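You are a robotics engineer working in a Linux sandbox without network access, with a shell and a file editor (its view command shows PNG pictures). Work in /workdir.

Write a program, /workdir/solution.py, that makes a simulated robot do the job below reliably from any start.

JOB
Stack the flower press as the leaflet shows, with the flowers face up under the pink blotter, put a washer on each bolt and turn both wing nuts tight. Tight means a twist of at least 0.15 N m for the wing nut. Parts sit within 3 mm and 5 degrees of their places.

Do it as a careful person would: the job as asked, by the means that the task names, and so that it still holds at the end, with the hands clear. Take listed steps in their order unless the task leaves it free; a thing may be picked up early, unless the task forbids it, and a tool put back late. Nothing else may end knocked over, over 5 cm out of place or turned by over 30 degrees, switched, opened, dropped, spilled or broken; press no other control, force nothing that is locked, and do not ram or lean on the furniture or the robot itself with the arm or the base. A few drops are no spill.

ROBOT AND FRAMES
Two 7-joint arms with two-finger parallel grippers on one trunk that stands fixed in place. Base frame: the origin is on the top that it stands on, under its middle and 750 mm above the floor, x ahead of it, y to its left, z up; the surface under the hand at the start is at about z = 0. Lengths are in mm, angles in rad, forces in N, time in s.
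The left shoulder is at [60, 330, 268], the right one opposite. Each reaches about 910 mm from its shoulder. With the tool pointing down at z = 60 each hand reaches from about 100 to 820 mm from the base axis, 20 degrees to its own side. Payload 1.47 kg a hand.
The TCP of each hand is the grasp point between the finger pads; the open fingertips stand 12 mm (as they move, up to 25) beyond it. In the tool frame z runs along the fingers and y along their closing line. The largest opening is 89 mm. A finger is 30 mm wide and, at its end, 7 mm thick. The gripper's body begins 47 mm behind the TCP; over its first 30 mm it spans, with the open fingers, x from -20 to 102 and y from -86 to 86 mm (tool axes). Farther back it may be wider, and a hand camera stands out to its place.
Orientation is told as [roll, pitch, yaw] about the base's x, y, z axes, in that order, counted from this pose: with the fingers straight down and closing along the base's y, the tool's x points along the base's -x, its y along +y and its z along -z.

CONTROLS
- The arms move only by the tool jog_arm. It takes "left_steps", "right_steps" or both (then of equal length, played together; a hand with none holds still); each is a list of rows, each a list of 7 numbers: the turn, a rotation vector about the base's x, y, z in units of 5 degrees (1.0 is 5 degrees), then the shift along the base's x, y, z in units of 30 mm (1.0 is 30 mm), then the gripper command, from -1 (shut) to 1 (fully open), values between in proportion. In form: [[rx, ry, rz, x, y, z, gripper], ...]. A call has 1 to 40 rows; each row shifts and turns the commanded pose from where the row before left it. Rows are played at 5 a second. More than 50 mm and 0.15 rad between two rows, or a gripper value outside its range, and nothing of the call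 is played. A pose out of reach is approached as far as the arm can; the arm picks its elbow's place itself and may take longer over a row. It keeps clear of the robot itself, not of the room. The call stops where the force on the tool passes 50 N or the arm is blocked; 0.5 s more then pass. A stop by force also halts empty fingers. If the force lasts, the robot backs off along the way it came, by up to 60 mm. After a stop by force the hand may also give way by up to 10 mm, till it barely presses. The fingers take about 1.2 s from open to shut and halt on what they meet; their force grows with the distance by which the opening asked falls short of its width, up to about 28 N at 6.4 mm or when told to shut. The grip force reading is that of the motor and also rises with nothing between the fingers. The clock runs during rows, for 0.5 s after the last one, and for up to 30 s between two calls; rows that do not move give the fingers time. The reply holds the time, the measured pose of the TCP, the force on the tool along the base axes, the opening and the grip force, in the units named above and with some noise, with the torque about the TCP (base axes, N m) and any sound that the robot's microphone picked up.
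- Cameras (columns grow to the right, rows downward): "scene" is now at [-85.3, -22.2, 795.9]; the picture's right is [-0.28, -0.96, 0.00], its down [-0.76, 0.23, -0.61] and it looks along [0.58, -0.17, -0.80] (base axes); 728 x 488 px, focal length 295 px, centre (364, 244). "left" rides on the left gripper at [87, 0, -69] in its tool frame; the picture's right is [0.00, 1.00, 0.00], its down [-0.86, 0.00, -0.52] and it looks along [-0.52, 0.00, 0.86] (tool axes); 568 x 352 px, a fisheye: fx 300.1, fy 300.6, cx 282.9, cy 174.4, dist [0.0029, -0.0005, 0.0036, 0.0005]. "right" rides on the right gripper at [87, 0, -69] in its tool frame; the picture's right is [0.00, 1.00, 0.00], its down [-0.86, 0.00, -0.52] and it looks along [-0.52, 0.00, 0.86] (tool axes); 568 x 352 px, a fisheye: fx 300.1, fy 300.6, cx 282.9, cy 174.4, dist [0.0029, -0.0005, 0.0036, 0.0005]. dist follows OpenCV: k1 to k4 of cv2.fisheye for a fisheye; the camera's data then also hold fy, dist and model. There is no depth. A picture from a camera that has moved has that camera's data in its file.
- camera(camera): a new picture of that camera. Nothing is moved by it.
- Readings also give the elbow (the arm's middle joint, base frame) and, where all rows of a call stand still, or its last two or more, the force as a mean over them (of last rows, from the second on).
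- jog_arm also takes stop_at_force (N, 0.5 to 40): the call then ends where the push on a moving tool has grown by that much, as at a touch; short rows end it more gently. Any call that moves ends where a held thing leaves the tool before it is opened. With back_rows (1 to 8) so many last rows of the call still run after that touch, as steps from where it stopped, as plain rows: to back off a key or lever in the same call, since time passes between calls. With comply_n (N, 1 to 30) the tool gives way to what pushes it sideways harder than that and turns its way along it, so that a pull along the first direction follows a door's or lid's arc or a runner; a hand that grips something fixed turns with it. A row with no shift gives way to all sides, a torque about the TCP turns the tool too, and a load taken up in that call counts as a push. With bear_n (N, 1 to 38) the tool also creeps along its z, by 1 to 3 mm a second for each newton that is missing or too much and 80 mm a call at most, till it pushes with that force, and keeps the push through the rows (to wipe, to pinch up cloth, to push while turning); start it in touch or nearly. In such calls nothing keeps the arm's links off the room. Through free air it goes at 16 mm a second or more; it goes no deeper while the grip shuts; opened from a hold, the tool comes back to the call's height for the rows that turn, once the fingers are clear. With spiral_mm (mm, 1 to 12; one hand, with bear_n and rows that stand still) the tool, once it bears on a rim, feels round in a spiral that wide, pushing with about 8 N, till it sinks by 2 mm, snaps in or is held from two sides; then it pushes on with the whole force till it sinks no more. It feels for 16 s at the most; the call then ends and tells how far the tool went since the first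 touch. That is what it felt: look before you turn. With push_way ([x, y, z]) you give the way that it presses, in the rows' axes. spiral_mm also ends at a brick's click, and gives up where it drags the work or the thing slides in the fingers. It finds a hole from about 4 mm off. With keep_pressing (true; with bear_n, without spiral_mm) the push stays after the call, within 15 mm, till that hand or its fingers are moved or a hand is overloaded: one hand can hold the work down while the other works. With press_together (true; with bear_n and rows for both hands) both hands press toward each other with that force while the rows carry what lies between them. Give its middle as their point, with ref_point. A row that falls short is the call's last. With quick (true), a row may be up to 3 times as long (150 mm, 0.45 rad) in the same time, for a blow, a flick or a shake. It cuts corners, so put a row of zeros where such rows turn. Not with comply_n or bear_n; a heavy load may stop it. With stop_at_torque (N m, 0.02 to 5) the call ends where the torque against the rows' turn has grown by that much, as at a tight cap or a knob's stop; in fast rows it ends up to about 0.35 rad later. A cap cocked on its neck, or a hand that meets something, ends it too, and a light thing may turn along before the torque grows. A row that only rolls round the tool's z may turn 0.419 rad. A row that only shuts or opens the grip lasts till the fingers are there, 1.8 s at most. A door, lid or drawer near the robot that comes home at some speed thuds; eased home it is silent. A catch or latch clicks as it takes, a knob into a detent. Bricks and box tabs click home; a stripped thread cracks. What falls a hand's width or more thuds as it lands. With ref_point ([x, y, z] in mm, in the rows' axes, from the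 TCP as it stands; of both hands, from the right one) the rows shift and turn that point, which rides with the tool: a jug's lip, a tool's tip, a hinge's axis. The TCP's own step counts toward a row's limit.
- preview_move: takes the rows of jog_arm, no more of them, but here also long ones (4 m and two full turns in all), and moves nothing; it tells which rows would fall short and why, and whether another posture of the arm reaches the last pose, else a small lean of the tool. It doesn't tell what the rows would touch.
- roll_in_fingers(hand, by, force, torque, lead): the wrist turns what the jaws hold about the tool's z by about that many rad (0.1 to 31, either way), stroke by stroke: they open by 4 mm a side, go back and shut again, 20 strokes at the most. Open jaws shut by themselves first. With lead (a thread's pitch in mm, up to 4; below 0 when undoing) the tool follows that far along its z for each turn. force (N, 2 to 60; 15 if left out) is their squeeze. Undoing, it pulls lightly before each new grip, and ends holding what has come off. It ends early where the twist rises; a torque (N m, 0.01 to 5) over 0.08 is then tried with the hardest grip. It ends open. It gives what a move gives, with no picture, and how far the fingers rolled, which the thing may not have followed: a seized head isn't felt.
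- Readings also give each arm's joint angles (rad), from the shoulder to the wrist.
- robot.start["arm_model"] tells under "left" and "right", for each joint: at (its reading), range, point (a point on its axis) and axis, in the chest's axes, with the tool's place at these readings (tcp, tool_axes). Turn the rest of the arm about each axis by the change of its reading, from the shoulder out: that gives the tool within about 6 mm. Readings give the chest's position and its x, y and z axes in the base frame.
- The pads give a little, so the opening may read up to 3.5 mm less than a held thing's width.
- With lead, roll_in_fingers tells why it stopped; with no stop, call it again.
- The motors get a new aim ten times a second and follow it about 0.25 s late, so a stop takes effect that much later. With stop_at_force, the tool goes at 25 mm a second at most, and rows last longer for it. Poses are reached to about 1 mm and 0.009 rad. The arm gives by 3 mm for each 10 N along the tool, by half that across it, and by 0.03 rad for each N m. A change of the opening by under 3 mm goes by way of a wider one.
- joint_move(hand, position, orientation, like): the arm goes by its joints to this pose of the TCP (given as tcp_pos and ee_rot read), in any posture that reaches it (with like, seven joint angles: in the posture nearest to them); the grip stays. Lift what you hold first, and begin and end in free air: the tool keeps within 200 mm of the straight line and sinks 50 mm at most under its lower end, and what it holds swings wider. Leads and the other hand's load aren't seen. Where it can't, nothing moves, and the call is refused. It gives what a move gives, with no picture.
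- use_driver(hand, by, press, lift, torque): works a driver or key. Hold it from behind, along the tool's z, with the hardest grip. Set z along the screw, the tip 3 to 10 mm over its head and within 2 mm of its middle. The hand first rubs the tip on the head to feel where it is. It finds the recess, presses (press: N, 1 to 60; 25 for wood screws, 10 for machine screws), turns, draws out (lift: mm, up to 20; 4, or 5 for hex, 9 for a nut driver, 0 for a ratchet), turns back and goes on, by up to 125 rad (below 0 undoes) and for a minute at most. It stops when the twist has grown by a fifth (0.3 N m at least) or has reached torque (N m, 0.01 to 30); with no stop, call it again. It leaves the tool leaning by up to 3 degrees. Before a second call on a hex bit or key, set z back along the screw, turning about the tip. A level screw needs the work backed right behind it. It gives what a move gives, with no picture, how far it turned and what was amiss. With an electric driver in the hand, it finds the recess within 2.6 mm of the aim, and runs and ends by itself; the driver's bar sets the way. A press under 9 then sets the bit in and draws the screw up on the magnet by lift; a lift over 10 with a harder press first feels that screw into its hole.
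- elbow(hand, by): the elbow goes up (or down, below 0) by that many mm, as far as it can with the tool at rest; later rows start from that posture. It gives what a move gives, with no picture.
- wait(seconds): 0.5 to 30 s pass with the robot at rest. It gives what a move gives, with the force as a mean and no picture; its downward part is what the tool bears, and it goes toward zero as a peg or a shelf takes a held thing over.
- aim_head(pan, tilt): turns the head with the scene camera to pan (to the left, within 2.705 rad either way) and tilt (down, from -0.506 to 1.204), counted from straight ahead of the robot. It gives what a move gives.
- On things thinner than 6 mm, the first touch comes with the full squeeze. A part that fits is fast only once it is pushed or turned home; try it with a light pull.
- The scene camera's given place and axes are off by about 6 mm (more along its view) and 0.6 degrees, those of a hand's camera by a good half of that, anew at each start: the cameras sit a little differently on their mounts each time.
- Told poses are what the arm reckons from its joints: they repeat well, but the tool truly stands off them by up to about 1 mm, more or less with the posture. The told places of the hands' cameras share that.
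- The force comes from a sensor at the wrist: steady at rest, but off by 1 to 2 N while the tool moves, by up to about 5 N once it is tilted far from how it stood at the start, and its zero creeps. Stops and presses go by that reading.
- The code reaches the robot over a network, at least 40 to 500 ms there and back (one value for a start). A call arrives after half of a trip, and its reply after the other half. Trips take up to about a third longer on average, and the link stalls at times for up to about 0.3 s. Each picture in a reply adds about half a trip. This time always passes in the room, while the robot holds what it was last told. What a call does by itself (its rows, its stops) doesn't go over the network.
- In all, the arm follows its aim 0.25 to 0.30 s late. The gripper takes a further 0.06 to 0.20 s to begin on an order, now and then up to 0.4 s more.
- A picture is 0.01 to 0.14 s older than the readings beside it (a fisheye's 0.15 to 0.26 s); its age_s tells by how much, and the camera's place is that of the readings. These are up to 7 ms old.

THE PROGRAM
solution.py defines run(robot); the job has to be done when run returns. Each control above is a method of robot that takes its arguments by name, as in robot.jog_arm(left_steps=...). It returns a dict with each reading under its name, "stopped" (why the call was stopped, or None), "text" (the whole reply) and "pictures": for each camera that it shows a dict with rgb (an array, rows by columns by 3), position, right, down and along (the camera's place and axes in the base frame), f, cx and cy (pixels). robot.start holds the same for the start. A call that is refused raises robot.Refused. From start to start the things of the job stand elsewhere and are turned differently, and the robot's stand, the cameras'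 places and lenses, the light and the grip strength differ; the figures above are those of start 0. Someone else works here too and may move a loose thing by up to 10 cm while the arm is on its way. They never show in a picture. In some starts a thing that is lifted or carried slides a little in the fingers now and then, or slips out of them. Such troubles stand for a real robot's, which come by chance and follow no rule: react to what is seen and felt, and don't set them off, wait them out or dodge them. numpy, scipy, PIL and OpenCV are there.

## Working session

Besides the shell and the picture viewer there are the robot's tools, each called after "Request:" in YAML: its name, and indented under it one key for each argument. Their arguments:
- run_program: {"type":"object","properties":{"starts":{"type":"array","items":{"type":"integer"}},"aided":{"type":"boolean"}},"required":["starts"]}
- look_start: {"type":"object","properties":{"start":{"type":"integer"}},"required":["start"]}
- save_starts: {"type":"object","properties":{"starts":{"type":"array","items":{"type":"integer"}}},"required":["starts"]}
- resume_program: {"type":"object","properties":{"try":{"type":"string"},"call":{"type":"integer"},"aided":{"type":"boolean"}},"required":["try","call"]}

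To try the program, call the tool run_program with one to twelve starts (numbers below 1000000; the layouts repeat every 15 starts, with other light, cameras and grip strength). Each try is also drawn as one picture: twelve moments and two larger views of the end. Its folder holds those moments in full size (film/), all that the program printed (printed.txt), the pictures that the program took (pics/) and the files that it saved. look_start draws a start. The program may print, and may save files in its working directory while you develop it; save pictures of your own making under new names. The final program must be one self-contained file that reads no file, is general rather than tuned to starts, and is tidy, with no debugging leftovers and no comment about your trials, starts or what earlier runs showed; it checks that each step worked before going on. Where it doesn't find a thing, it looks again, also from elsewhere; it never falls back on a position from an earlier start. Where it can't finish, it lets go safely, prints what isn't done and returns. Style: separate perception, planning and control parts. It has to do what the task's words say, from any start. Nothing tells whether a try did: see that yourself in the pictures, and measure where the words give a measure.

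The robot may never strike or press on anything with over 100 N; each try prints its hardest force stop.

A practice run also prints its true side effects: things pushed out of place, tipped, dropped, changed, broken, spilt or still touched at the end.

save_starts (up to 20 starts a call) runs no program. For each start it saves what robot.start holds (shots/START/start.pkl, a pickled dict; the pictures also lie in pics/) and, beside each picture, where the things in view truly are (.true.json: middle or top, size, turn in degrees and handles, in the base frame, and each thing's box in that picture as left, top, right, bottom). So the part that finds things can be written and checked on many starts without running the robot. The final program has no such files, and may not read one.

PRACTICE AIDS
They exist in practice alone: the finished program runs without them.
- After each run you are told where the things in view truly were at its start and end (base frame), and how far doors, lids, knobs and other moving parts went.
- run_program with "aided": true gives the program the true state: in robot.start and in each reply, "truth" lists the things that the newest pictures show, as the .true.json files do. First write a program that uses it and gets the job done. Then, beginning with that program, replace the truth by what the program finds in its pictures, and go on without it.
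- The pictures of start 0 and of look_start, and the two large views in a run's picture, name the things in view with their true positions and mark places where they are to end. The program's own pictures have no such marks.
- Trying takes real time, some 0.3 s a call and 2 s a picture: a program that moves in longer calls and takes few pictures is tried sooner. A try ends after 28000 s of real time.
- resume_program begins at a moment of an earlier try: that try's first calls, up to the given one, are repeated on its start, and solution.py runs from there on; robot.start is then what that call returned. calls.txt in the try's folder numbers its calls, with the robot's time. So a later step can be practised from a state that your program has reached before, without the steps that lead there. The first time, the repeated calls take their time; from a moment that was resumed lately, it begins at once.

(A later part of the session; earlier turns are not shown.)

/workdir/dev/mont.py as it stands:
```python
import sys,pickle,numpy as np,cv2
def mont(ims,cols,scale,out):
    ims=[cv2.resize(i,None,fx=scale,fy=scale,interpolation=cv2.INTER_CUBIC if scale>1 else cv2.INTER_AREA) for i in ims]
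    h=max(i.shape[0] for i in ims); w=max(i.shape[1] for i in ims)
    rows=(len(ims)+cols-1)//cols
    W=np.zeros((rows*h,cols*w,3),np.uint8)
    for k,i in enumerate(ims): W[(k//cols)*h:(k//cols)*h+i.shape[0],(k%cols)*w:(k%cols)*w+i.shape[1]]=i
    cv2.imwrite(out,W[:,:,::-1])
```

View /workdir/pics/m0.png

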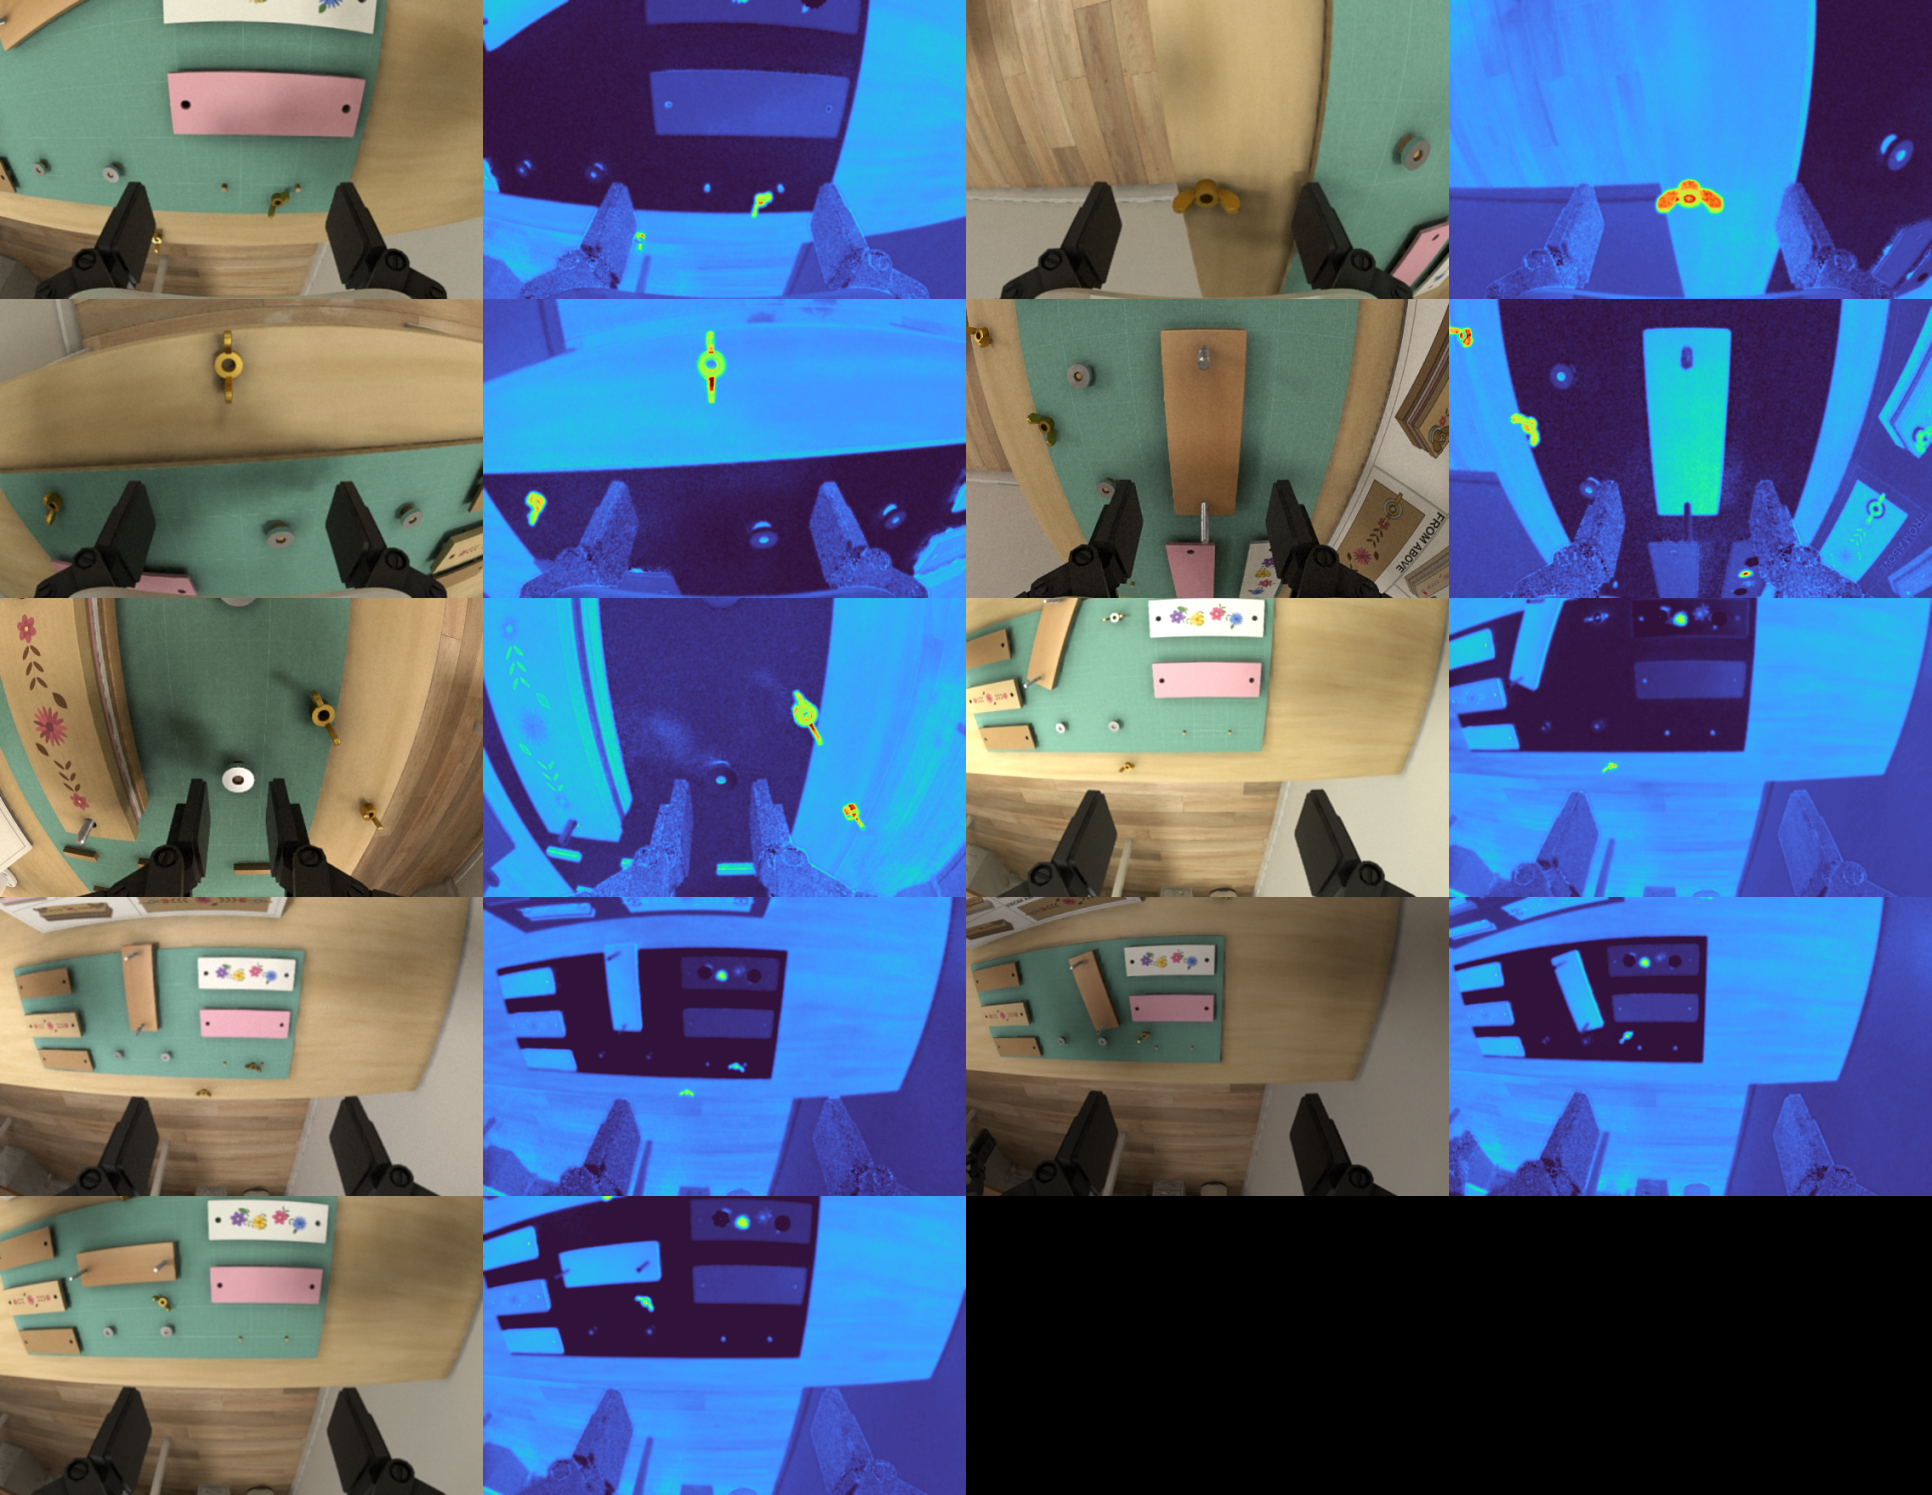

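```bash
cd /workdir && ls -la . src dev runs && cat src/00_head.py src/10_camera.py
```

```text
.:
total 60
drwxr-xr-x  8 agent agent  4096 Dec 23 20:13 .
drwxr-xr-x 22 root  root   4096 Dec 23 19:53 ..
drwxr-xr-x  2 agent agent  4096 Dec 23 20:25 dev
drwxr-xr-x  2 agent agent  4096 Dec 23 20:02 pics
drwxr-xr-x  9 agent agent  4096 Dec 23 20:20 runs
drwxr-xr-x 17 agent agent  4096 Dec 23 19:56 shots
-rw-r--r--  1 agent agent 27880 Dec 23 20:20 solution.py
drwxr-xr-x  2 agent agent  4096 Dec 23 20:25 src
drwxr-xr-x  3 agent agent  4096 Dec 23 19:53 start0

dev:
total 80
drwxr-xr-x 2 agent agent 4096 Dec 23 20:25 .
drwxr-xr-x 8 agent agent 4096 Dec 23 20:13 ..
-rw-r--r-- 1 agent agent 1607 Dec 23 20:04 ba1.py
-rw-r--r-- 1 agent agent 1633 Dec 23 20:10 ba1b.py
-rw-r--r-- 1 agent agent  947 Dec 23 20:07 ba2.py
-rw-r--r-- 1 agent agent 1688 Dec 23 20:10 carve.py
-rw-r--r-- 1 agent agent 1445 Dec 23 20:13 devlib.py
-rw-r--r-- 1 agent agent  913 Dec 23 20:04 e3.py
-rw-r--r-- 1 agent agent 4846 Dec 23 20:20 e4.py
-rw-r--r-- 1 agent agent 1192 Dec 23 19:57 explore1.py
-rw-r--r-- 1 agent agent 2035 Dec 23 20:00 explore2.py
-rw-r--r-- 1 agent agent 2807 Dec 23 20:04 geo.py
-rw-r--r-- 1 agent agent  465 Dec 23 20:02 mont.py
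-rw-r--r-- 1 agent agent 1467 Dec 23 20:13 off.py
-rw-r--r-- 1 agent agent 1319 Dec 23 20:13 t1.py
-rw-r--r-- 1 agent agent 1682 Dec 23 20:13 t2.py
-rw-r--r-- 1 agent agent  605 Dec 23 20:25 t3.py
-rw-r--r-- 1 agent agent  316 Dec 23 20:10 x004.pkl
-rw-r--r-- 1 agent agent 1840 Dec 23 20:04 xlib.py

runs:
total 36
drwxr-xr-x 9 agent agent 4096 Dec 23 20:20 .
drwxr-xr-x 8 agent agent 4096 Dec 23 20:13 ..
drwxr-xr-x 3 agent agent 4096 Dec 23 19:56 002_start1
drwxr-xr-x 4 agent agent 4096 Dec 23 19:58 003_start0
drwxr-xr-x 4 agent agent 4096 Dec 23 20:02 004_start0
drwxr-xr-x 4 agent agent 4096 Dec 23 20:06 005_start0
drwxr-xr-x 4 agent agent 4096 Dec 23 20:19 006_start0
drwxr-xr-x 4 agent agent 4096 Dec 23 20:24 007_start0
drwxr-xr-x 4 agent agent 4096 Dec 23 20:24 007_start5

src:
total 40
drwxr-xr-x 2 agent agent  4096 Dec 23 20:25 .
drwxr-xr-x 8 agent agent  4096 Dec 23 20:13 ..
-rw-r--r-- 1 agent agent  4825 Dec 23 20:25 00_head.py
-rw-r--r-- 1 agent agent 11348 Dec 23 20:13 10_camera.py
-rw-r--r-- 1 agent agent   586 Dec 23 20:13 30_plan.py
-rw-r--r-- 1 agent agent  4830 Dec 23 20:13 40_hand.py
"""Assemble the flower press and tighten its wing nuts.

Lengths are in mm and angles in rad. The world frame is the robot's base frame with the table at z = 0.
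A part's frame has its origin in the middle of its underside, x along its length and z up.
The hand frame has its origin in the TCP, x away from the camera, y along the closing line and z up the fingers.
"""
from dataclasses import dataclass, field

import cv2
import numpy as np
from scipy.optimize import least_squares
from scipy.spatial.transform import Rotation

# ======================================================================================================================
# The kit
# ======================================================================================================================

SIZES = {
    "base": (150.0, 52.0, 14.0),
    "spacer": (148.0, 50.0, 4.0),
    "flower blotter": (148.0, 50.0, 4.0),
    "pink blotter": (148.0, 50.0, 4.0),
    "top": (150.0, 52.0, 9.0),
    "washer": (18.0, 18.0, 4.0),
    "nut": (32.0, 12.4, 17.0),
}
LEAFLET_ORDER = ("spacer", "flower blotter", "pink blotter", "spacer", "top")
BOARDS = ("base", "spacer", "flower blotter", "pink blotter", "top")

BOLT_X, BOLT_RADIUS, BOLT_TIP_RADIUS, BOLT_TOP = 62.0, 3.0, 2.1, 54.0
PLATE_HOLE, WASHER_HOLE, NUT_HOLE = 3.5, 3.3, 3.2
HUB_RADIUS, HUB_HEIGHT, WING_THICKNESS = 6.1, 8.0, 3.1
WING_OUTLINE = ((5.3, 2.0), (9.0, 3.0), (13.0, 6.5), (15.7, 10.5), (16.0, 13.5), (15.0, 16.0), (13.0, 17.0),
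                (11.0, 16.8), (9.5, 15.0), (5.3, 8.0))

MAT_SIZE = (570.0, 250.0, 8.0)
MAT_TOP = MAT_SIZE[2]
PLATE_REST, WASHER_REST = 16.0, 15.0

UP = np.array([0.0, 0.0, 1.0])


class Trouble(Exception):
    """A step did not work; the caller may try it again."""


class GiveUp(Exception):
    """The job cannot be finished."""


# ======================================================================================================================
# Geometry
# ======================================================================================================================

def frame(x=0.0, y=0.0, z=0.0, roll=0.0, pitch=0.0, yaw=0.0):
    pose = np.eye(4)
    pose[:3, :3] = Rotation.from_euler("xyz", [roll, pitch, yaw]).as_matrix()
    pose[:3, 3] = x, y, z
    return pose


def nudge(six):
    """The pose that a shift and a rotation vector give."""
    pose = np.eye(4)
    pose[:3, :3] = cv2.Rodrigues(np.asarray(six[3:6], float))[0]
    pose[:3, 3] = six[:3]
    return pose


def shifted(pose, dx=0.0, dy=0.0, dz=0.0):
    """The pose moved along the world's axes."""
    return frame(dx, dy, dz) @ pose


def inverse(pose):
    return np.linalg.inv(pose)


def carry(pose, points):
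    return np.asarray(points, float) @ pose[:3, :3].T + pose[:3, 3]


def unit(vectors):
    return vectors / (np.linalg.norm(vectors, axis=-1, keepdims=True) + 1e-12)


def yaw_of(pose):
    return float(np.arctan2(pose[1, 0], pose[0, 0]))


def tilt_of(pose):
    return float(np.arccos(np.clip(pose[2, 2], -1, 1)))


def levelled(pose, z=None):
    return frame(pose[0, 3], pose[1, 3], pose[2, 3] if z is None else z, yaw=yaw_of(pose))


def apart(a, b):
    """The horizontal distance between two poses."""
    return float(np.hypot(*(a[:2, 3] - b[:2, 3])))


def wrap(angle, period=2 * np.pi):
    return (angle + period / 2) % period - period / 2


def ring(count, start=0.0, end=2 * np.pi):
    """Level unit vectors spread evenly over an arc."""
    angles = start + (np.arange(count) + 0.5) * (end - start) / count
    return np.stack([np.cos(angles), np.sin(angles), np.zeros(count)], 1)


def box_corners(low, high):
    return np.array([[x, y, z] for x in (low[0], high[0]) for y in (low[1], high[1]) for z in (low[2], high[2])], float)


def finger_length(opening):
    """How far the fingertips stand beyond the TCP."""
    return float(np.interp(opening, [0, 18, 30, 40, 50, 60, 75, 89], [24.7, 25.1, 24.9, 24.1, 22.9, 21.1, 17.3, 12.2]))


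def finger_boxes(opening):
    """Boxes (low, high) in the hand frame that enclose the fingers and their linkages."""
    half, tip = opening / 2, -finger_length(opening)
    sections = ((15, half, half + 7, tip, tip + 18), (15, half, half + 15, tip + 18, tip + 42),
                (18, half + 3, half + 24, tip + 36, tip + 52), (20, half + 3, max(half + 42, 60), tip + 48, 77))
    boxes = []
    for depth, inner, outer, bottom, top in sections:
        boxes.append(((-depth, inner, bottom), (depth, outer, top)))
        boxes.append(((-depth, -outer, bottom), (depth, -inner, top)))
    return boxes


def gripper_boxes(opening):
    """The fingers, the camera with its bracket, the gripper's body and the wrist."""
    return finger_boxes(opening) + [((-104, -25, 47), (0, 25, 110)), ((-40, -55, 47), (40, 55, 160)),
                                    ((-60, -60, 160), (60, 60, 300))]


# ======================================================================================================================
# Perception: cameras and edge fitting
# ======================================================================================================================

class View:
    """A picture with its camera model. `mount` corrects the told pose of the camera, `rise` its told height."""

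    def __init__(self, picture, mount=np.eye(4), rise=0.0):
        self.image = cv2.GaussianBlur(np.asarray(picture["rgb"], np.float32), (0, 0), 0.7)
        self.focal = np.array([picture["f"], picture.get("fy", picture["f"])], float)
        self.centre = np.array([picture["cx"], picture["cy"]], float)
        self.fisheye = np.asarray(picture["dist"], float) if picture.get("model") == "fisheye" else None
        u, _, vt = np.linalg.svd(np.stack([picture["right"], picture["down"], picture["along"]], 1))
        self.told = np.eye(4)
        self.told[:3, :3] = u @ vt
        self.told[:3, 3] = np.asarray(picture["position"], float) + rise * UP
        self.pose = self.told @ mount
        self.clear = np.zeros(self.image.shape[:2], np.uint8)
        self.clear[3:-3, 3:-3] = 1

    @property
    def eye(self):
        return self.pose[:3, 3]

    def _stretch(self, angle):
        return 1 + np.polyval(np.append(self.fisheye[::-1], 0), angle ** 2)

    def project(self, points, pose=None):
        pose = self.pose if pose is None else pose
        local = (points - pose[:3, 3]) @ pose[:3, :3]
        if self.fisheye is None:
            return local[..., :2] / np.maximum(local[..., 2:], 1e-3) * self.focal + self.centre
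        radius = np.hypot(local[..., 0], local[..., 1]) + 1e-9
        angle = np.arctan2(radius, local[..., 2])
        return local[..., :2] * (angle * self._stretch(angle) / radius)[..., None] * self.focal + self.centre

    def rays(self, pixels):
        flat = (np.asarray(pixels, float) - self.centre) / self.focal
        radius = np.linalg.norm(flat, axis=-1, keepdims=True) + 1e-12
        angle = np.arctan(radius)
        if self.fisheye is not None:
            for _ in range(6):
                angle = radius / self._stretch(angle)
        return np.concatenate([flat * np.sin(angle) / radius, np.cos(angle)], -1) @ self.pose[:3, :3].T

    def on_level(self, pixels, z):
        """Where the pixels' rays meet the level z."""
        rays = self.rays(pixels)
        return self.eye + rays * (z - self.eye[2]) / np.minimum(rays[..., 2:], -1e-3)

    def sample(self, pixels, image=None, how=cv2.INTER_LINEAR):
        image = self.image if image is None else image
        grid = np.asarray(pixels, np.float32)
        flat = grid if grid.ndim == 3 else grid.reshape(1, -1, 2)
        values = cv2.remap(image, flat, None, how, borderMode=cv2.BORDER_REPLICATE)
        return values.reshape(grid.shape[:-1] + image.shape[2:])

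    def shows(self, pixels):
        return self.sample(pixels, self.clear, cv2.INTER_NEAREST) > 0

    def hide(self, pose, boxes, margin=2):
        """Mark the pixels that these boxes cover."""
        share = np.linspace(0, 1, 5)[:, None, None, None]
        for low, high in boxes:
            corners = carry(pose, box_corners(low, high))
            points = (corners[:, None] * share + corners[None] * (1 - share)).reshape(-1, 3)
            hull = cv2.convexHull(np.round(self.project(points)).astype(np.int32))
            cv2.fillConvexPoly(self.clear, hull, 0)
            cv2.polylines(self.clear, [hull], True, 0, 2 * margin + 1)


@dataclass
class Outline:
    """Sample points on a part's edges, in the part's frame.

    `plain` points to the side on which the picture is of one colour; the edge is the first step met from there.
    """
    points: np.ndarray
    tangents: np.ndarray
    plain: np.ndarray
    weights: np.ndarray

    @staticmethod
    def of(points, tangents, plain, weights=1.0):
        points = np.asarray(points, float)
        return Outline(points, np.broadcast_to(tangents, points.shape), np.broadcast_to(plain, points.shape),
                       np.broadcast_to(weights, len(points)))

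    def __add__(self, other):
        return Outline(*(np.concatenate([a, b]) for a, b in zip(vars(self).values(), vars(other).values())))


def face_edges(points, outward, eye):
    """Edges of a level top face. Those above a wall that the camera sees are less sharp and count less."""
    wall_seen = np.sum(unit(eye - points) * outward, 1) > 0.03
    return Outline.of(points, np.cross(UP, outward), -outward, np.where(wall_seen, 0.4, 1.0))


def rectangle_outline(size, eye):
    length, width, height = size
    along, across = np.linspace(-0.47, 0.47, 22) * length, np.linspace(-0.42, 0.42, 10) * width
    points = [(x, side * width / 2, height) for side in (-1, 1) for x in along]
    points += [(side * length / 2, y, height) for side in (-1, 1) for y in across]
    outward = [(0, side, 0) for side in (-1, 1) for _ in along] + [(side, 0, 0) for side in (-1, 1) for _ in across]
    return face_edges(np.array(points), np.array(outward, float), eye)


def hole_outline(centre, radius, eye):
    return face_edges(centre + ring(16) * radius, -ring(16), eye)


def plate_outline(kind, eye):
    size = SIZES[kind]
    outline = rectangle_outline(size, eye)
    for side in (-1, 1):
        outline += hole_outline(np.array([side * BOLT_X, 0, size[2]]), PLATE_HOLE, eye)
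    return outline


def washer_outline(eye):
    top = SIZES["washer"][2] * UP
    return face_edges(top + ring(36) * SIZES["washer"][0] / 2, ring(36), eye) + hole_outline(top, WASHER_HOLE, eye)


def bolt_outline(x, foot, eye):
    """The silhouette of a bolt that stands free from the height `foot` up."""
    axis = np.array([x, 0.0, 0.0])
    away = (axis - eye) * [1, 1, 0]
    distance = np.linalg.norm(away)
    heading = np.arctan2(away[1], away[0])
    arc = ring(9, heading - np.pi / 2, heading + np.pi / 2)
    shoulder, tip = (axis + arc * radius + z * UP for radius, z in
                     ((BOLT_RADIUS, BOLT_TOP - BOLT_RADIUS + BOLT_TIP_RADIUS), (BOLT_TIP_RADIUS, BOLT_TOP)))
    sight = unit(tip - eye)
    tip_stands_out = np.sum(sight * arc, 1) > -sight[:, 2]
    outline = Outline.of(np.where(tip_stands_out[:, None], tip, shoulder), np.cross(UP, arc), arc + UP)
    if distance > 4 * BOLT_RADIUS:
        heights = np.arange(BOLT_TOP - 2, foot + 1, -2.0)[:, None] * UP
        for side in (-1, 1):
            angle = heading + side * (np.pi / 2 + np.arcsin(BOLT_RADIUS / distance))
            outward = np.array([np.cos(angle), np.sin(angle), 0])
            outline += Outline.of(axis + outward * BOLT_RADIUS + heights, UP, outward)
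    return outline


def bolts_outline(foot, eye):
    return bolt_outline(-BOLT_X, foot, eye) + bolt_outline(BOLT_X, foot, eye)


EDGE_CHANNELS = np.array([[0.2, 0.2, 0.2], [0.9, -0.9, 0.0], [0.5, 0.5, -1.0]], np.float32)


@dataclass
class Matches:
    """Model points with the places in one view where their edges were found."""
    view: View
    points: np.ndarray
    pixels: np.ndarray
    normals: np.ndarray
    weights: np.ndarray
    visible: float

    def errors(self, pose, camera=None):
        return np.sum((self.view.project(carry(pose, self.points), camera) - self.pixels) * self.normals, 1)


def match_edges(view, outline, pose, reach):
    """Search for each edge across its predicted place, up to `reach` pixels to either side."""
    pixels = view.project(carry(pose, outline.points))
    along = unit(view.project(carry(pose, outline.points + 0.1 * outline.tangents)) - pixels)
    normals = along[:, ::-1] * [-1, 1]
    plain = view.project(carry(pose, outline.points + 0.1 * outline.plain)) - pixels
    normals *= -np.sign(np.sum(normals * plain, 1, keepdims=True))
    steps = np.arange(-reach - 1, reach + 1.01, 0.25)
    lines = pixels[:, None] + normals[:, None] * steps[None, :, None]
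    profile = sum(view.sample(lines + along[:, None] * side, how=cv2.INTER_CUBIC) for side in (-0.8, 0, 0.8)) / 3
    slope = np.linalg.norm((profile[:, 4:] - profile[:, :-4]) @ EDGE_CHANNELS.T, axis=2)
    before, here, after = slope[:, :-4], slope[:, 2:-2], slope[:, 4:]
    peaks = (here >= slope[:, 1:-3]) & (here > slope[:, 3:-1]) & (here > 3.5) & view.shows(lines[:, 4:-4])
    strength = np.where(peaks, here, 0)
    if reach > 3:
        best = np.argmax(strength * np.exp(-0.5 * (steps[4:-4] / reach) ** 2), 1)
    else:
        best = np.argmax(strength >= 0.45 * strength.max(1, keepdims=True), 1)
    at = np.arange(len(best)), best
    bend = np.minimum(before[at] - 2 * here[at] + after[at], -1e-6)
    offsets = steps[4:-4][best] + np.clip(0.25 * (before[at] - after[at]) / bend, -0.25, 0.25)
    visible = view.shows(pixels)
    found = visible & peaks[at]
    return Matches(view, outline.points[found], (pixels + normals * offsets[:, None])[found], normals[found],
                   outline.weights[found], float(outline.weights[visible].sum()))


@dataclass
class Fit:
    """A fitted pose; `support` is the share of the visible outline that was found, `seen` how much was visible."""
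    pose: np.ndarray
    support: float
    seen: float
    matches: list


def softened(errors, scale):
    """Residuals whose squares give the Cauchy loss."""
    return np.sign(errors) * np.sqrt(np.log1p((errors / scale) ** 2))


def fit_outline(views, outline_of, guess, slack, reaches=(10, 6, 3, 2.5, 2)):
    """Fit a pose to the edges in the views. `slack` holds the expected errors of the guess along and about its axes."""
    slack = np.asarray(slack, float)
    pose, change, matches = guess, np.zeros(6), []
    for reach in reaches:
        matches = [match_edges(view, outline_of(carry(inverse(pose), view.eye)), pose, reach) for view in views]
        scale = max(0.4, reach / 5)

        def residuals(trial):
            moved = guess @ nudge(trial * slack)
            return np.concatenate([softened(m.errors(moved), scale) * np.sqrt(m.weights) for m in matches] + [trial])

        change = least_squares(residuals, change, method="lm", max_nfev=200).x
        pose = guess @ nudge(change * slack)
    seen = sum(m.visible for m in matches)
    found = sum(m.weights[np.abs(m.errors(pose)) < 0.9].sum() for m in matches)
    return Fit(pose, found / max(seen, 1.0), seen, matches)


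def calibrate_mount(fits, rest):
    """The correction of a hand camera's told pose that makes several views of one level part agree.

    The part's underside lies at the height `rest`, which fixes the camera's height on the hand.
    """
    middle = np.mean([fit.pose[:2, 3] for fit in fits], 0)
    scale = np.array([10, 10, 10, 0.02, 0.02, 0.02])

    def residuals(trial, softness):
        mount, pose = nudge(trial[:6] * scale), frame(trial[6], trial[7], rest, yaw=trial[8])
        rows = [softened(m.errors(pose, m.view.told @ mount), softness) * np.sqrt(m.weights)
                for fit in fits for m in fit.matches]
        return np.concatenate(rows + [trial[:6]])

    solution = np.concatenate([np.zeros(6), middle, [yaw_of(fits[0].pose)]])
    for softness in (20.0, 3.0, 0.8):
        solution = least_squares(residuals, solution, args=(softness,), method="lm").x
    miss = np.median(np.abs(residuals(solution, 100.0)[:-6])) * 100.0
    return nudge(solution[:6] * scale), frame(solution[6], solution[7], rest, yaw=solution[8]), miss
```

```bash
cd /workdir && cat src/30_plan.py src/40_hand.py dev/devlib.py dev/e4.py dev/off.py
```

```text
# ======================================================================================================================
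# Planning
# ======================================================================================================================

SHOULDER = np.array([60.0, 330.0])


def from_shoulder(side, pose):
    return pose[:2, 3] - SHOULDER * [1, side]


def middle_yaw(side, pose):
    """The yaw at which the wrist of this arm (1 left, -1 right) is in the middle of its range."""
    x, y = from_shoulder(side, pose)
    return side * np.pi + float(np.arctan2(y, x))


# ======================================================================================================================
# Control: one arm with its gripper and camera
# ======================================================================================================================

TURN_UNIT, SHIFT_UNIT, FULL_OPENING, MAX_ROWS = np.radians(5), 30.0, 89.0, 40


class Hand:
    """Moves one hand along straight lines and keeps track of its commanded and its measured pose."""

    def __init__(self, robot, name):
        self.robot, self.name = robot, name
        self.side = 1 if name == "left" else -1
        self.mount = np.eye(4)
        self.rise = 0.0
        self.reply = robot.start
        self.aim = self._measured()
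        self.asked_opening = min(self.opening, FULL_OPENING)

    def _reading(self, what):
        return self.reply[f"{self.name}_{what}"]

    def _measured(self):
        return np.concatenate([np.asarray(self._reading("tcp_pos"), float) + self.rise * UP, self._reading("ee_rot")])

    @property
    def pose(self):
        return frame(*self._measured())

    @property
    def opening(self):
        return float(self._reading("width"))

    @property
    def force(self):
        return np.asarray(self._reading("ft_force"), float)

    @property
    def torque(self):
        return np.asarray(self._reading("torque"), float)

    def set_rise(self, rise):
        """Count heights so that the told height plus `rise` is the height over the table."""
        self.aim[2] += rise - self.rise
        self.rise = rise

    def _coordinates(self, pose):
        roll, pitch, yaw = Rotation.from_matrix(pose[:3, :3]).as_euler("xyz")
        middle = middle_yaw(self.side, pose)
        return np.concatenate([pose[:3, 3], [roll, pitch, middle + wrap(yaw - middle)]])

    def _play(self, stations, **options):
        """Send one row for each station. Returns why the call was stopped, or None."""
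        command = float(np.clip(2 * self.asked_opening / FULL_OPENING - 1, -1, 1))
        for first in range(0, len(stations), MAX_ROWS):
            rows, last = [], self.aim
            for station in stations[first:first + MAX_ROWS]:
                turn = Rotation.from_euler("xyz", station[3:]) * Rotation.from_euler("xyz", last[3:]).inv()
                rows.append([*(turn.as_rotvec() / TURN_UNIT), *((station[:3] - last[:3]) / SHIFT_UNIT), command])
                last = station
            self.reply = self.robot.jog_arm(**{f"{self.name}_steps": np.array(rows).tolist()}, **options)
            self.aim = last.copy()
            if self.reply["stopped"] or "bear_n" in options:
                self._take_measured_aim()
            if self.reply["stopped"]:
                return self.reply["stopped"]
        return None

    def _take_measured_aim(self):
        self.aim = self._coordinates(self.pose)

    def move(self, *poses, step=35.0, turn=0.14, rest=1, **options):
        """Go through the poses in steps of at most this length and turn. Returns why it was stopped, or None."""
        stations, last = [], self.aim
        for pose in poses:
            goal = self._coordinates(pose)
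            way = goal - last
            count = int(np.ceil(max(np.linalg.norm(way[:3]) / step, np.linalg.norm(way[3:]) / turn, 1e-6)))
            stations += [last + way * (i + 1) / count for i in range(count)]
            last = goal
        return self._play(stations + [last] * rest, **options)

    def settle(self, pose, tolerance=0.3, tries=6):
        """Correct the commanded pose till the measured one agrees with this one."""
        for _ in range(tries):
            miss = self._coordinates(pose) - self._coordinates(self.pose)
            if np.hypot(*miss[:2]) < tolerance and abs(miss[5]) * BOLT_X < 1.5 * tolerance:
                return
            miss[3:5] = 0
            self._play([self.aim + 0.8 * miss])

    def lower(self, distance, force, step=1.5):
        """Go straight down till the push has grown by `force`. Returns whether something was touched."""
        count = int(np.ceil(distance / step))
        stations = [self.aim - np.append(UP, np.zeros(3)) * distance * (i + 1) / count for i in range(count)]
        return self._play(stations, stop_at_force=force) is not None

    def raise_by(self, distance, step=10.0):
        return self.move(shifted(frame(*self.aim), dz=distance), step=step)

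    def set_opening(self, opening):
        self.asked_opening = opening
        self._play([self.aim] * 2)

    def pause(self, seconds=0.5):
        self.reply = self.robot.wait(seconds=seconds)

    def look(self):
        view = View(self.robot.camera(camera=self.name)["pictures"][self.name], self.mount, self.rise)
        view.hide(self.pose, finger_boxes(self.opening), margin=4)
        view.clear[-22:] = 0
        return view


# ---------------- development only ----------------
import pickle, time
LOG=[]
_look=Hand.look
def look(self):
    pic=self.robot.camera(camera=self.name)
    self.truth=pic.get('truth')
    class R:
        camera=staticmethod(lambda camera: pic)
    r=self.robot; self.robot=R
    try: v=_look(self)
    finally: self.robot=r
    v.index=len(LOG)
    import sys
    f=sys._getframe(1); names=[]
    while f and len(names)<3: names.append(f.f_code.co_name); f=f.f_back
    LOG.append(dict(pic=pic['pictures'][self.name],hand=self.name,mount=self.mount.copy(),rise=self.rise,pose=self.pose,opening=self.opening,truth=pic.get('truth'),who=names,t=self.reply['time_s']))
    print(f'   pic {v.index} {self.name} {names[:2]}')
    return v
Hand.look=look
def P(T):
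    e=np.degrees(Rotation.from_matrix(T[:3,:3]).as_euler('xyz'))
    return '(%.2f %.2f %.2f | %.1f %.1f %.2f)'%(*T[:3,3],*e)
_play=Hand._play
def play(self,stations,**o):
    s=_play(self,stations,**o)
    r=self.reply
    extra=[l for l in r['text'].split('\n') if not l.startswith(('left_','right_','time_s','chest','head','left joints','right joints','stopped'))]
    print('   . %.0f %s n%d %s w%.1f g%.0f F%s Tz%.2f %s %s %s'%(r['time_s'],self.name[0],len(stations),P(self.pose),self.opening,r[self.name+'_grip_force'],self.force.tolist(),self.torque[2],o or '',(s or '')[:110],extra or ''))
    return s
Hand._play=play
def save_log(): pickle.dump(LOG,open('log.pkl','wb'))
def nearest_turn(hand,pose,period=np.pi):
    opts=[pose,pose@frame(yaw=np.pi)]
    return min(opts,key=lambda p:abs(wrap(yaw_of(p)-middle_yaw(hand.side,p))))
def ol(kind):
    if kind=='base': return lambda e:rectangle_outline(SIZES['base'],e)
    if kind=='washer': return washer_outline
    return lambda e:plate_outline(kind,e)
def park(h):
    h.raise_by(max(0,150-h.aim[2]),30); h.move(frame(430,400*h.side,220,yaw=h.side*np.pi/2))
def calibrate(h,kind,pose):
    fits=[]
    for turn,z,back,sd in((1,140,0,0),(1,80,0,55),(1,80,0,-55),(2,75,-25,0),(3,75,0,0)):
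        y=yaw_of(pose)%np.pi-np.pi/2+h.side*turn*np.pi/2
        h.move(frame(pose[0,3],pose[1,3],z,yaw=y)@frame(-back,sd),rest=2)
        f=fit_outline([h.look()],ol(kind),fits[0].pose if fits else pose,[10,10,10,.01,.01,.1],(16,10,6,3,2)); fits.append(f); print(P(f.pose),f.support)
    h.mount,pose,miss=calibrate_mount(fits,16); print('mount',h.name,P(h.mount),P(pose),miss)
def pick(h,kind,pose,yaw=None):
    L,W,T=SIZES[kind]
    g=levelled(pose) if yaw is None else frame(*pose[:3,3],yaw=yaw)
    if yaw is None and abs(wrap(yaw_of(g)-h.side*np.pi/2))>np.pi/2: g=g@frame(yaw=np.pi)
    h.asked_opening=W+12
    h.move(levelled(g,110),levelled(g,95 if kind=='base' else 60),rest=2)
    f=fit_outline([h.look()],ol(kind),g,[5,5,1e-3,1e-5,1e-5,.1 if kind!='washer' else 1e-5]); print('pick',kind,P(f.pose),f.support)
    tip={'base':2,'washer':-5,'top':-5}.get(kind,-6)
    g=f.pose@frame(z=tip+finger_length(W))
    h.move(shifted(g,dz=12)); h.settle(shifted(g,dz=12),0.5,2); h.lower(12,6,3)
    h.set_opening(W-(4.5 if kind not in('base','top') else 7))
    h.raise_by(8,3)
    return inverse(g)@f.pose
def inhand(h,v,kind,held):
    sl=[2,2,1.5,.03,.05,.03] if kind!='washer' else [2,1,.2,.02,.02,1e-5]
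    f=fit_outline([v],ol(kind),h.pose@held,sl,(6,3,2.5,2)); r=inverse(h.pose)@f.pose; print('inhand',P(r),round(f.support,2)); return r
def bolts(h,held,kind,base,foot,which,yaw):
    vs=[]
    for s,side in which:
        p=frame(*carry(base,[s*BOLT_X,0,BOLT_TOP+8]),yaw=yaw)@frame(50,side)
        p[2,3]-=held[2,3]
        h.move(p,rest=2); v=h.look(); held=inhand(h,v,kind,held)
        L,W,T=SIZES[kind]; v.hide(h.pose@held,[((-L/2,-W/2,0),(L/2,W/2,T))]); vs.append(v)
    f=fit_outline(vs,lambda e:bolts_outline(foot,e),base,[1.5,1.5,1e-3,1e-5,1e-5,.02],(5,3,2.5,2)); print('bolts',P(f.pose),round(f.support,2),f.seen)
    return f.pose,held
def run(robot):
  try:
    left,right=Hand(robot,'left'),Hand(robot,'right')
    T={}
    for t in robot.start['truth']: T.setdefault(t['name'],[]).append(frame(t['centre'][0],t['centre'][1],t['foot_top_z'][0],yaw=np.radians(t['yaw'])))
    park(right); calibrate(left,'pink blotter',T['plain blotter'][0]); park(left)
    calibrate(right,'top',T['flower press top'][0]); park(right)
    b=T['flower press base'][0]
    held=pick(left,'base',b); left.raise_by(20)
    held=inhand(left,left.look(),'base',held)
    base=levelled(shifted(T['pressing board'][0],-15),8)
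    g=base@inverse(held); left.move(shifted(g,dz=25),shifted(g,dz=6),step=15); left.lower(10,3); left.set_opening(66); left.raise_by(70,25)
    f=fit_outline([left.look()],ol('base'),base,[5,5,1e-3,1e-5,1e-5,.1]); print('base',P(f.pose),f.support); base=f.pose
    foot=13; last=left
    seq=[('spacer',right,T['corrugated spacer'][0],0),('flower blotter',left,T['flower blotter'][0],0),('pink blotter',left,T['plain blotter'][0],0),('spacer',right,T['corrugated spacer'][1],0),('top',right,T['flower press top'][0],0),('washer',right,T['thick washer'][0],-1),('washer',left,T['thick washer'][1],1)]
    for kind,h,pose,s in seq:
        if h is not last: park(last)
        last=h; print('=====',kind)
        yaw=yaw_of(base)+(0 if h.side>0 else -np.pi)
        held=pick(h,kind,pose,yaw if kind=='washer' else None)
        h.raise_by(50,15)
        base,held=bolts(h,held,kind,base,foot,[(-1,45),(1,-45)] if not s else [(s,25),(s,-25)],yaw)
        tgt=frame(*carry(base,[s*BOLT_X,0,BOLT_TOP+2.5]),yaw=yaw_of(base)+(0 if h.side>0 else -np.pi))
        if s: held=frame(*held[:3,3])
        g=tgt@inverse(held)
        h.move(shifted(g,dz=4),g,step=20); h.settle(g,0.45,3); print('hover part',P(h.pose@held),'want',P(tgt)); h.look()
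        hit=h.lower(8,2.5,1); print('hit',hit,P(h.pose@held))
        if hit:
            h.pause(); print(h.force,h.torque); h.look(); hit=h.lower(5,5,.5); print('hit2',hit,P(h.pose@held)); h.look()
            if hit: return
        z=(h.pose@held)[2,3]-(8+foot+7)
        hit=h.lower(z,4,3); print('hit3',hit,P(h.pose@held))
        h.set_opening(SIZES[kind][1]+12); h.raise_by(55,20)
        f=fit_outline([h.look()],ol(kind),levelled(tgt,8+foot),[1,1,2,.02,.02,.02],(6,3,2.5,2)); print('placed',P(f.pose),f.support,'expected z',8+foot)
        if not s: foot+=SIZES[kind][2]
    park(last)
  finally: save_log()
import sys,glob,pickle
sys.path.insert(0,'/workdir/dev')
for f in sorted(glob.glob('/workdir/src/*.py')): exec(compile(open(f).read(),f,'exec'))
from mont import mont
def P(T):
    e=np.degrees(Rotation.from_matrix(T[:3,:3]).as_euler('xyz'))
    return '(%.2f %.2f %.2f | %.1f %.1f %.2f)'%(*T[:3,3],*e)
def load(run): return pickle.load(open(glob.glob(f'/workdir/runs/{run}*/log.pkl')[0],'rb'))
def view_of(l,mount=None):
    v=View(l['pic'],l['mount'] if mount is None else mount,l['rise']); v.hide(l['pose'],finger_boxes(l['opening']),margin=4); v.clear[-22:]=0; v.rgb=l['pic']['rgb']; return v
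def draw(v,fit=None,s=3,mask=False,crop=None):
    im=cv2.resize(v.rgb,None,fx=s,fy=s,interpolation=cv2.INTER_CUBIC)
    if mask:
        c,_=cv2.findContours(cv2.resize(v.clear,None,fx=s,fy=s,interpolation=cv2.INTER_NEAREST),cv2.RETR_LIST,cv2.CHAIN_APPROX_NONE); cv2.drawContours(im,c,-1,(0,255,255),1)
    for f in (fit if isinstance(fit,list) else [fit] if fit else []):
        for m in f.matches:
            if m.view is not v: continue
            for p,q in zip(m.pixels,v.project(carry(f.pose,m.points))):
                cv2.circle(im,tuple(np.round((p+.5)*s-.5).astype(int).tolist()),1,(255,0,0),-1); cv2.circle(im,tuple(np.round((q+.5)*s-.5).astype(int).tolist()),1,(0,0,255),-1)
    if crop is not None:
        x,y,r=[int(a*s) for a in crop]; im=cv2.copyMakeBorder(im,r,r,r,r,cv2.BORDER_CONSTANT)[max(y,0):max(y,0)+2*r,max(x,0):max(x,0)+2*r]
    return im
```

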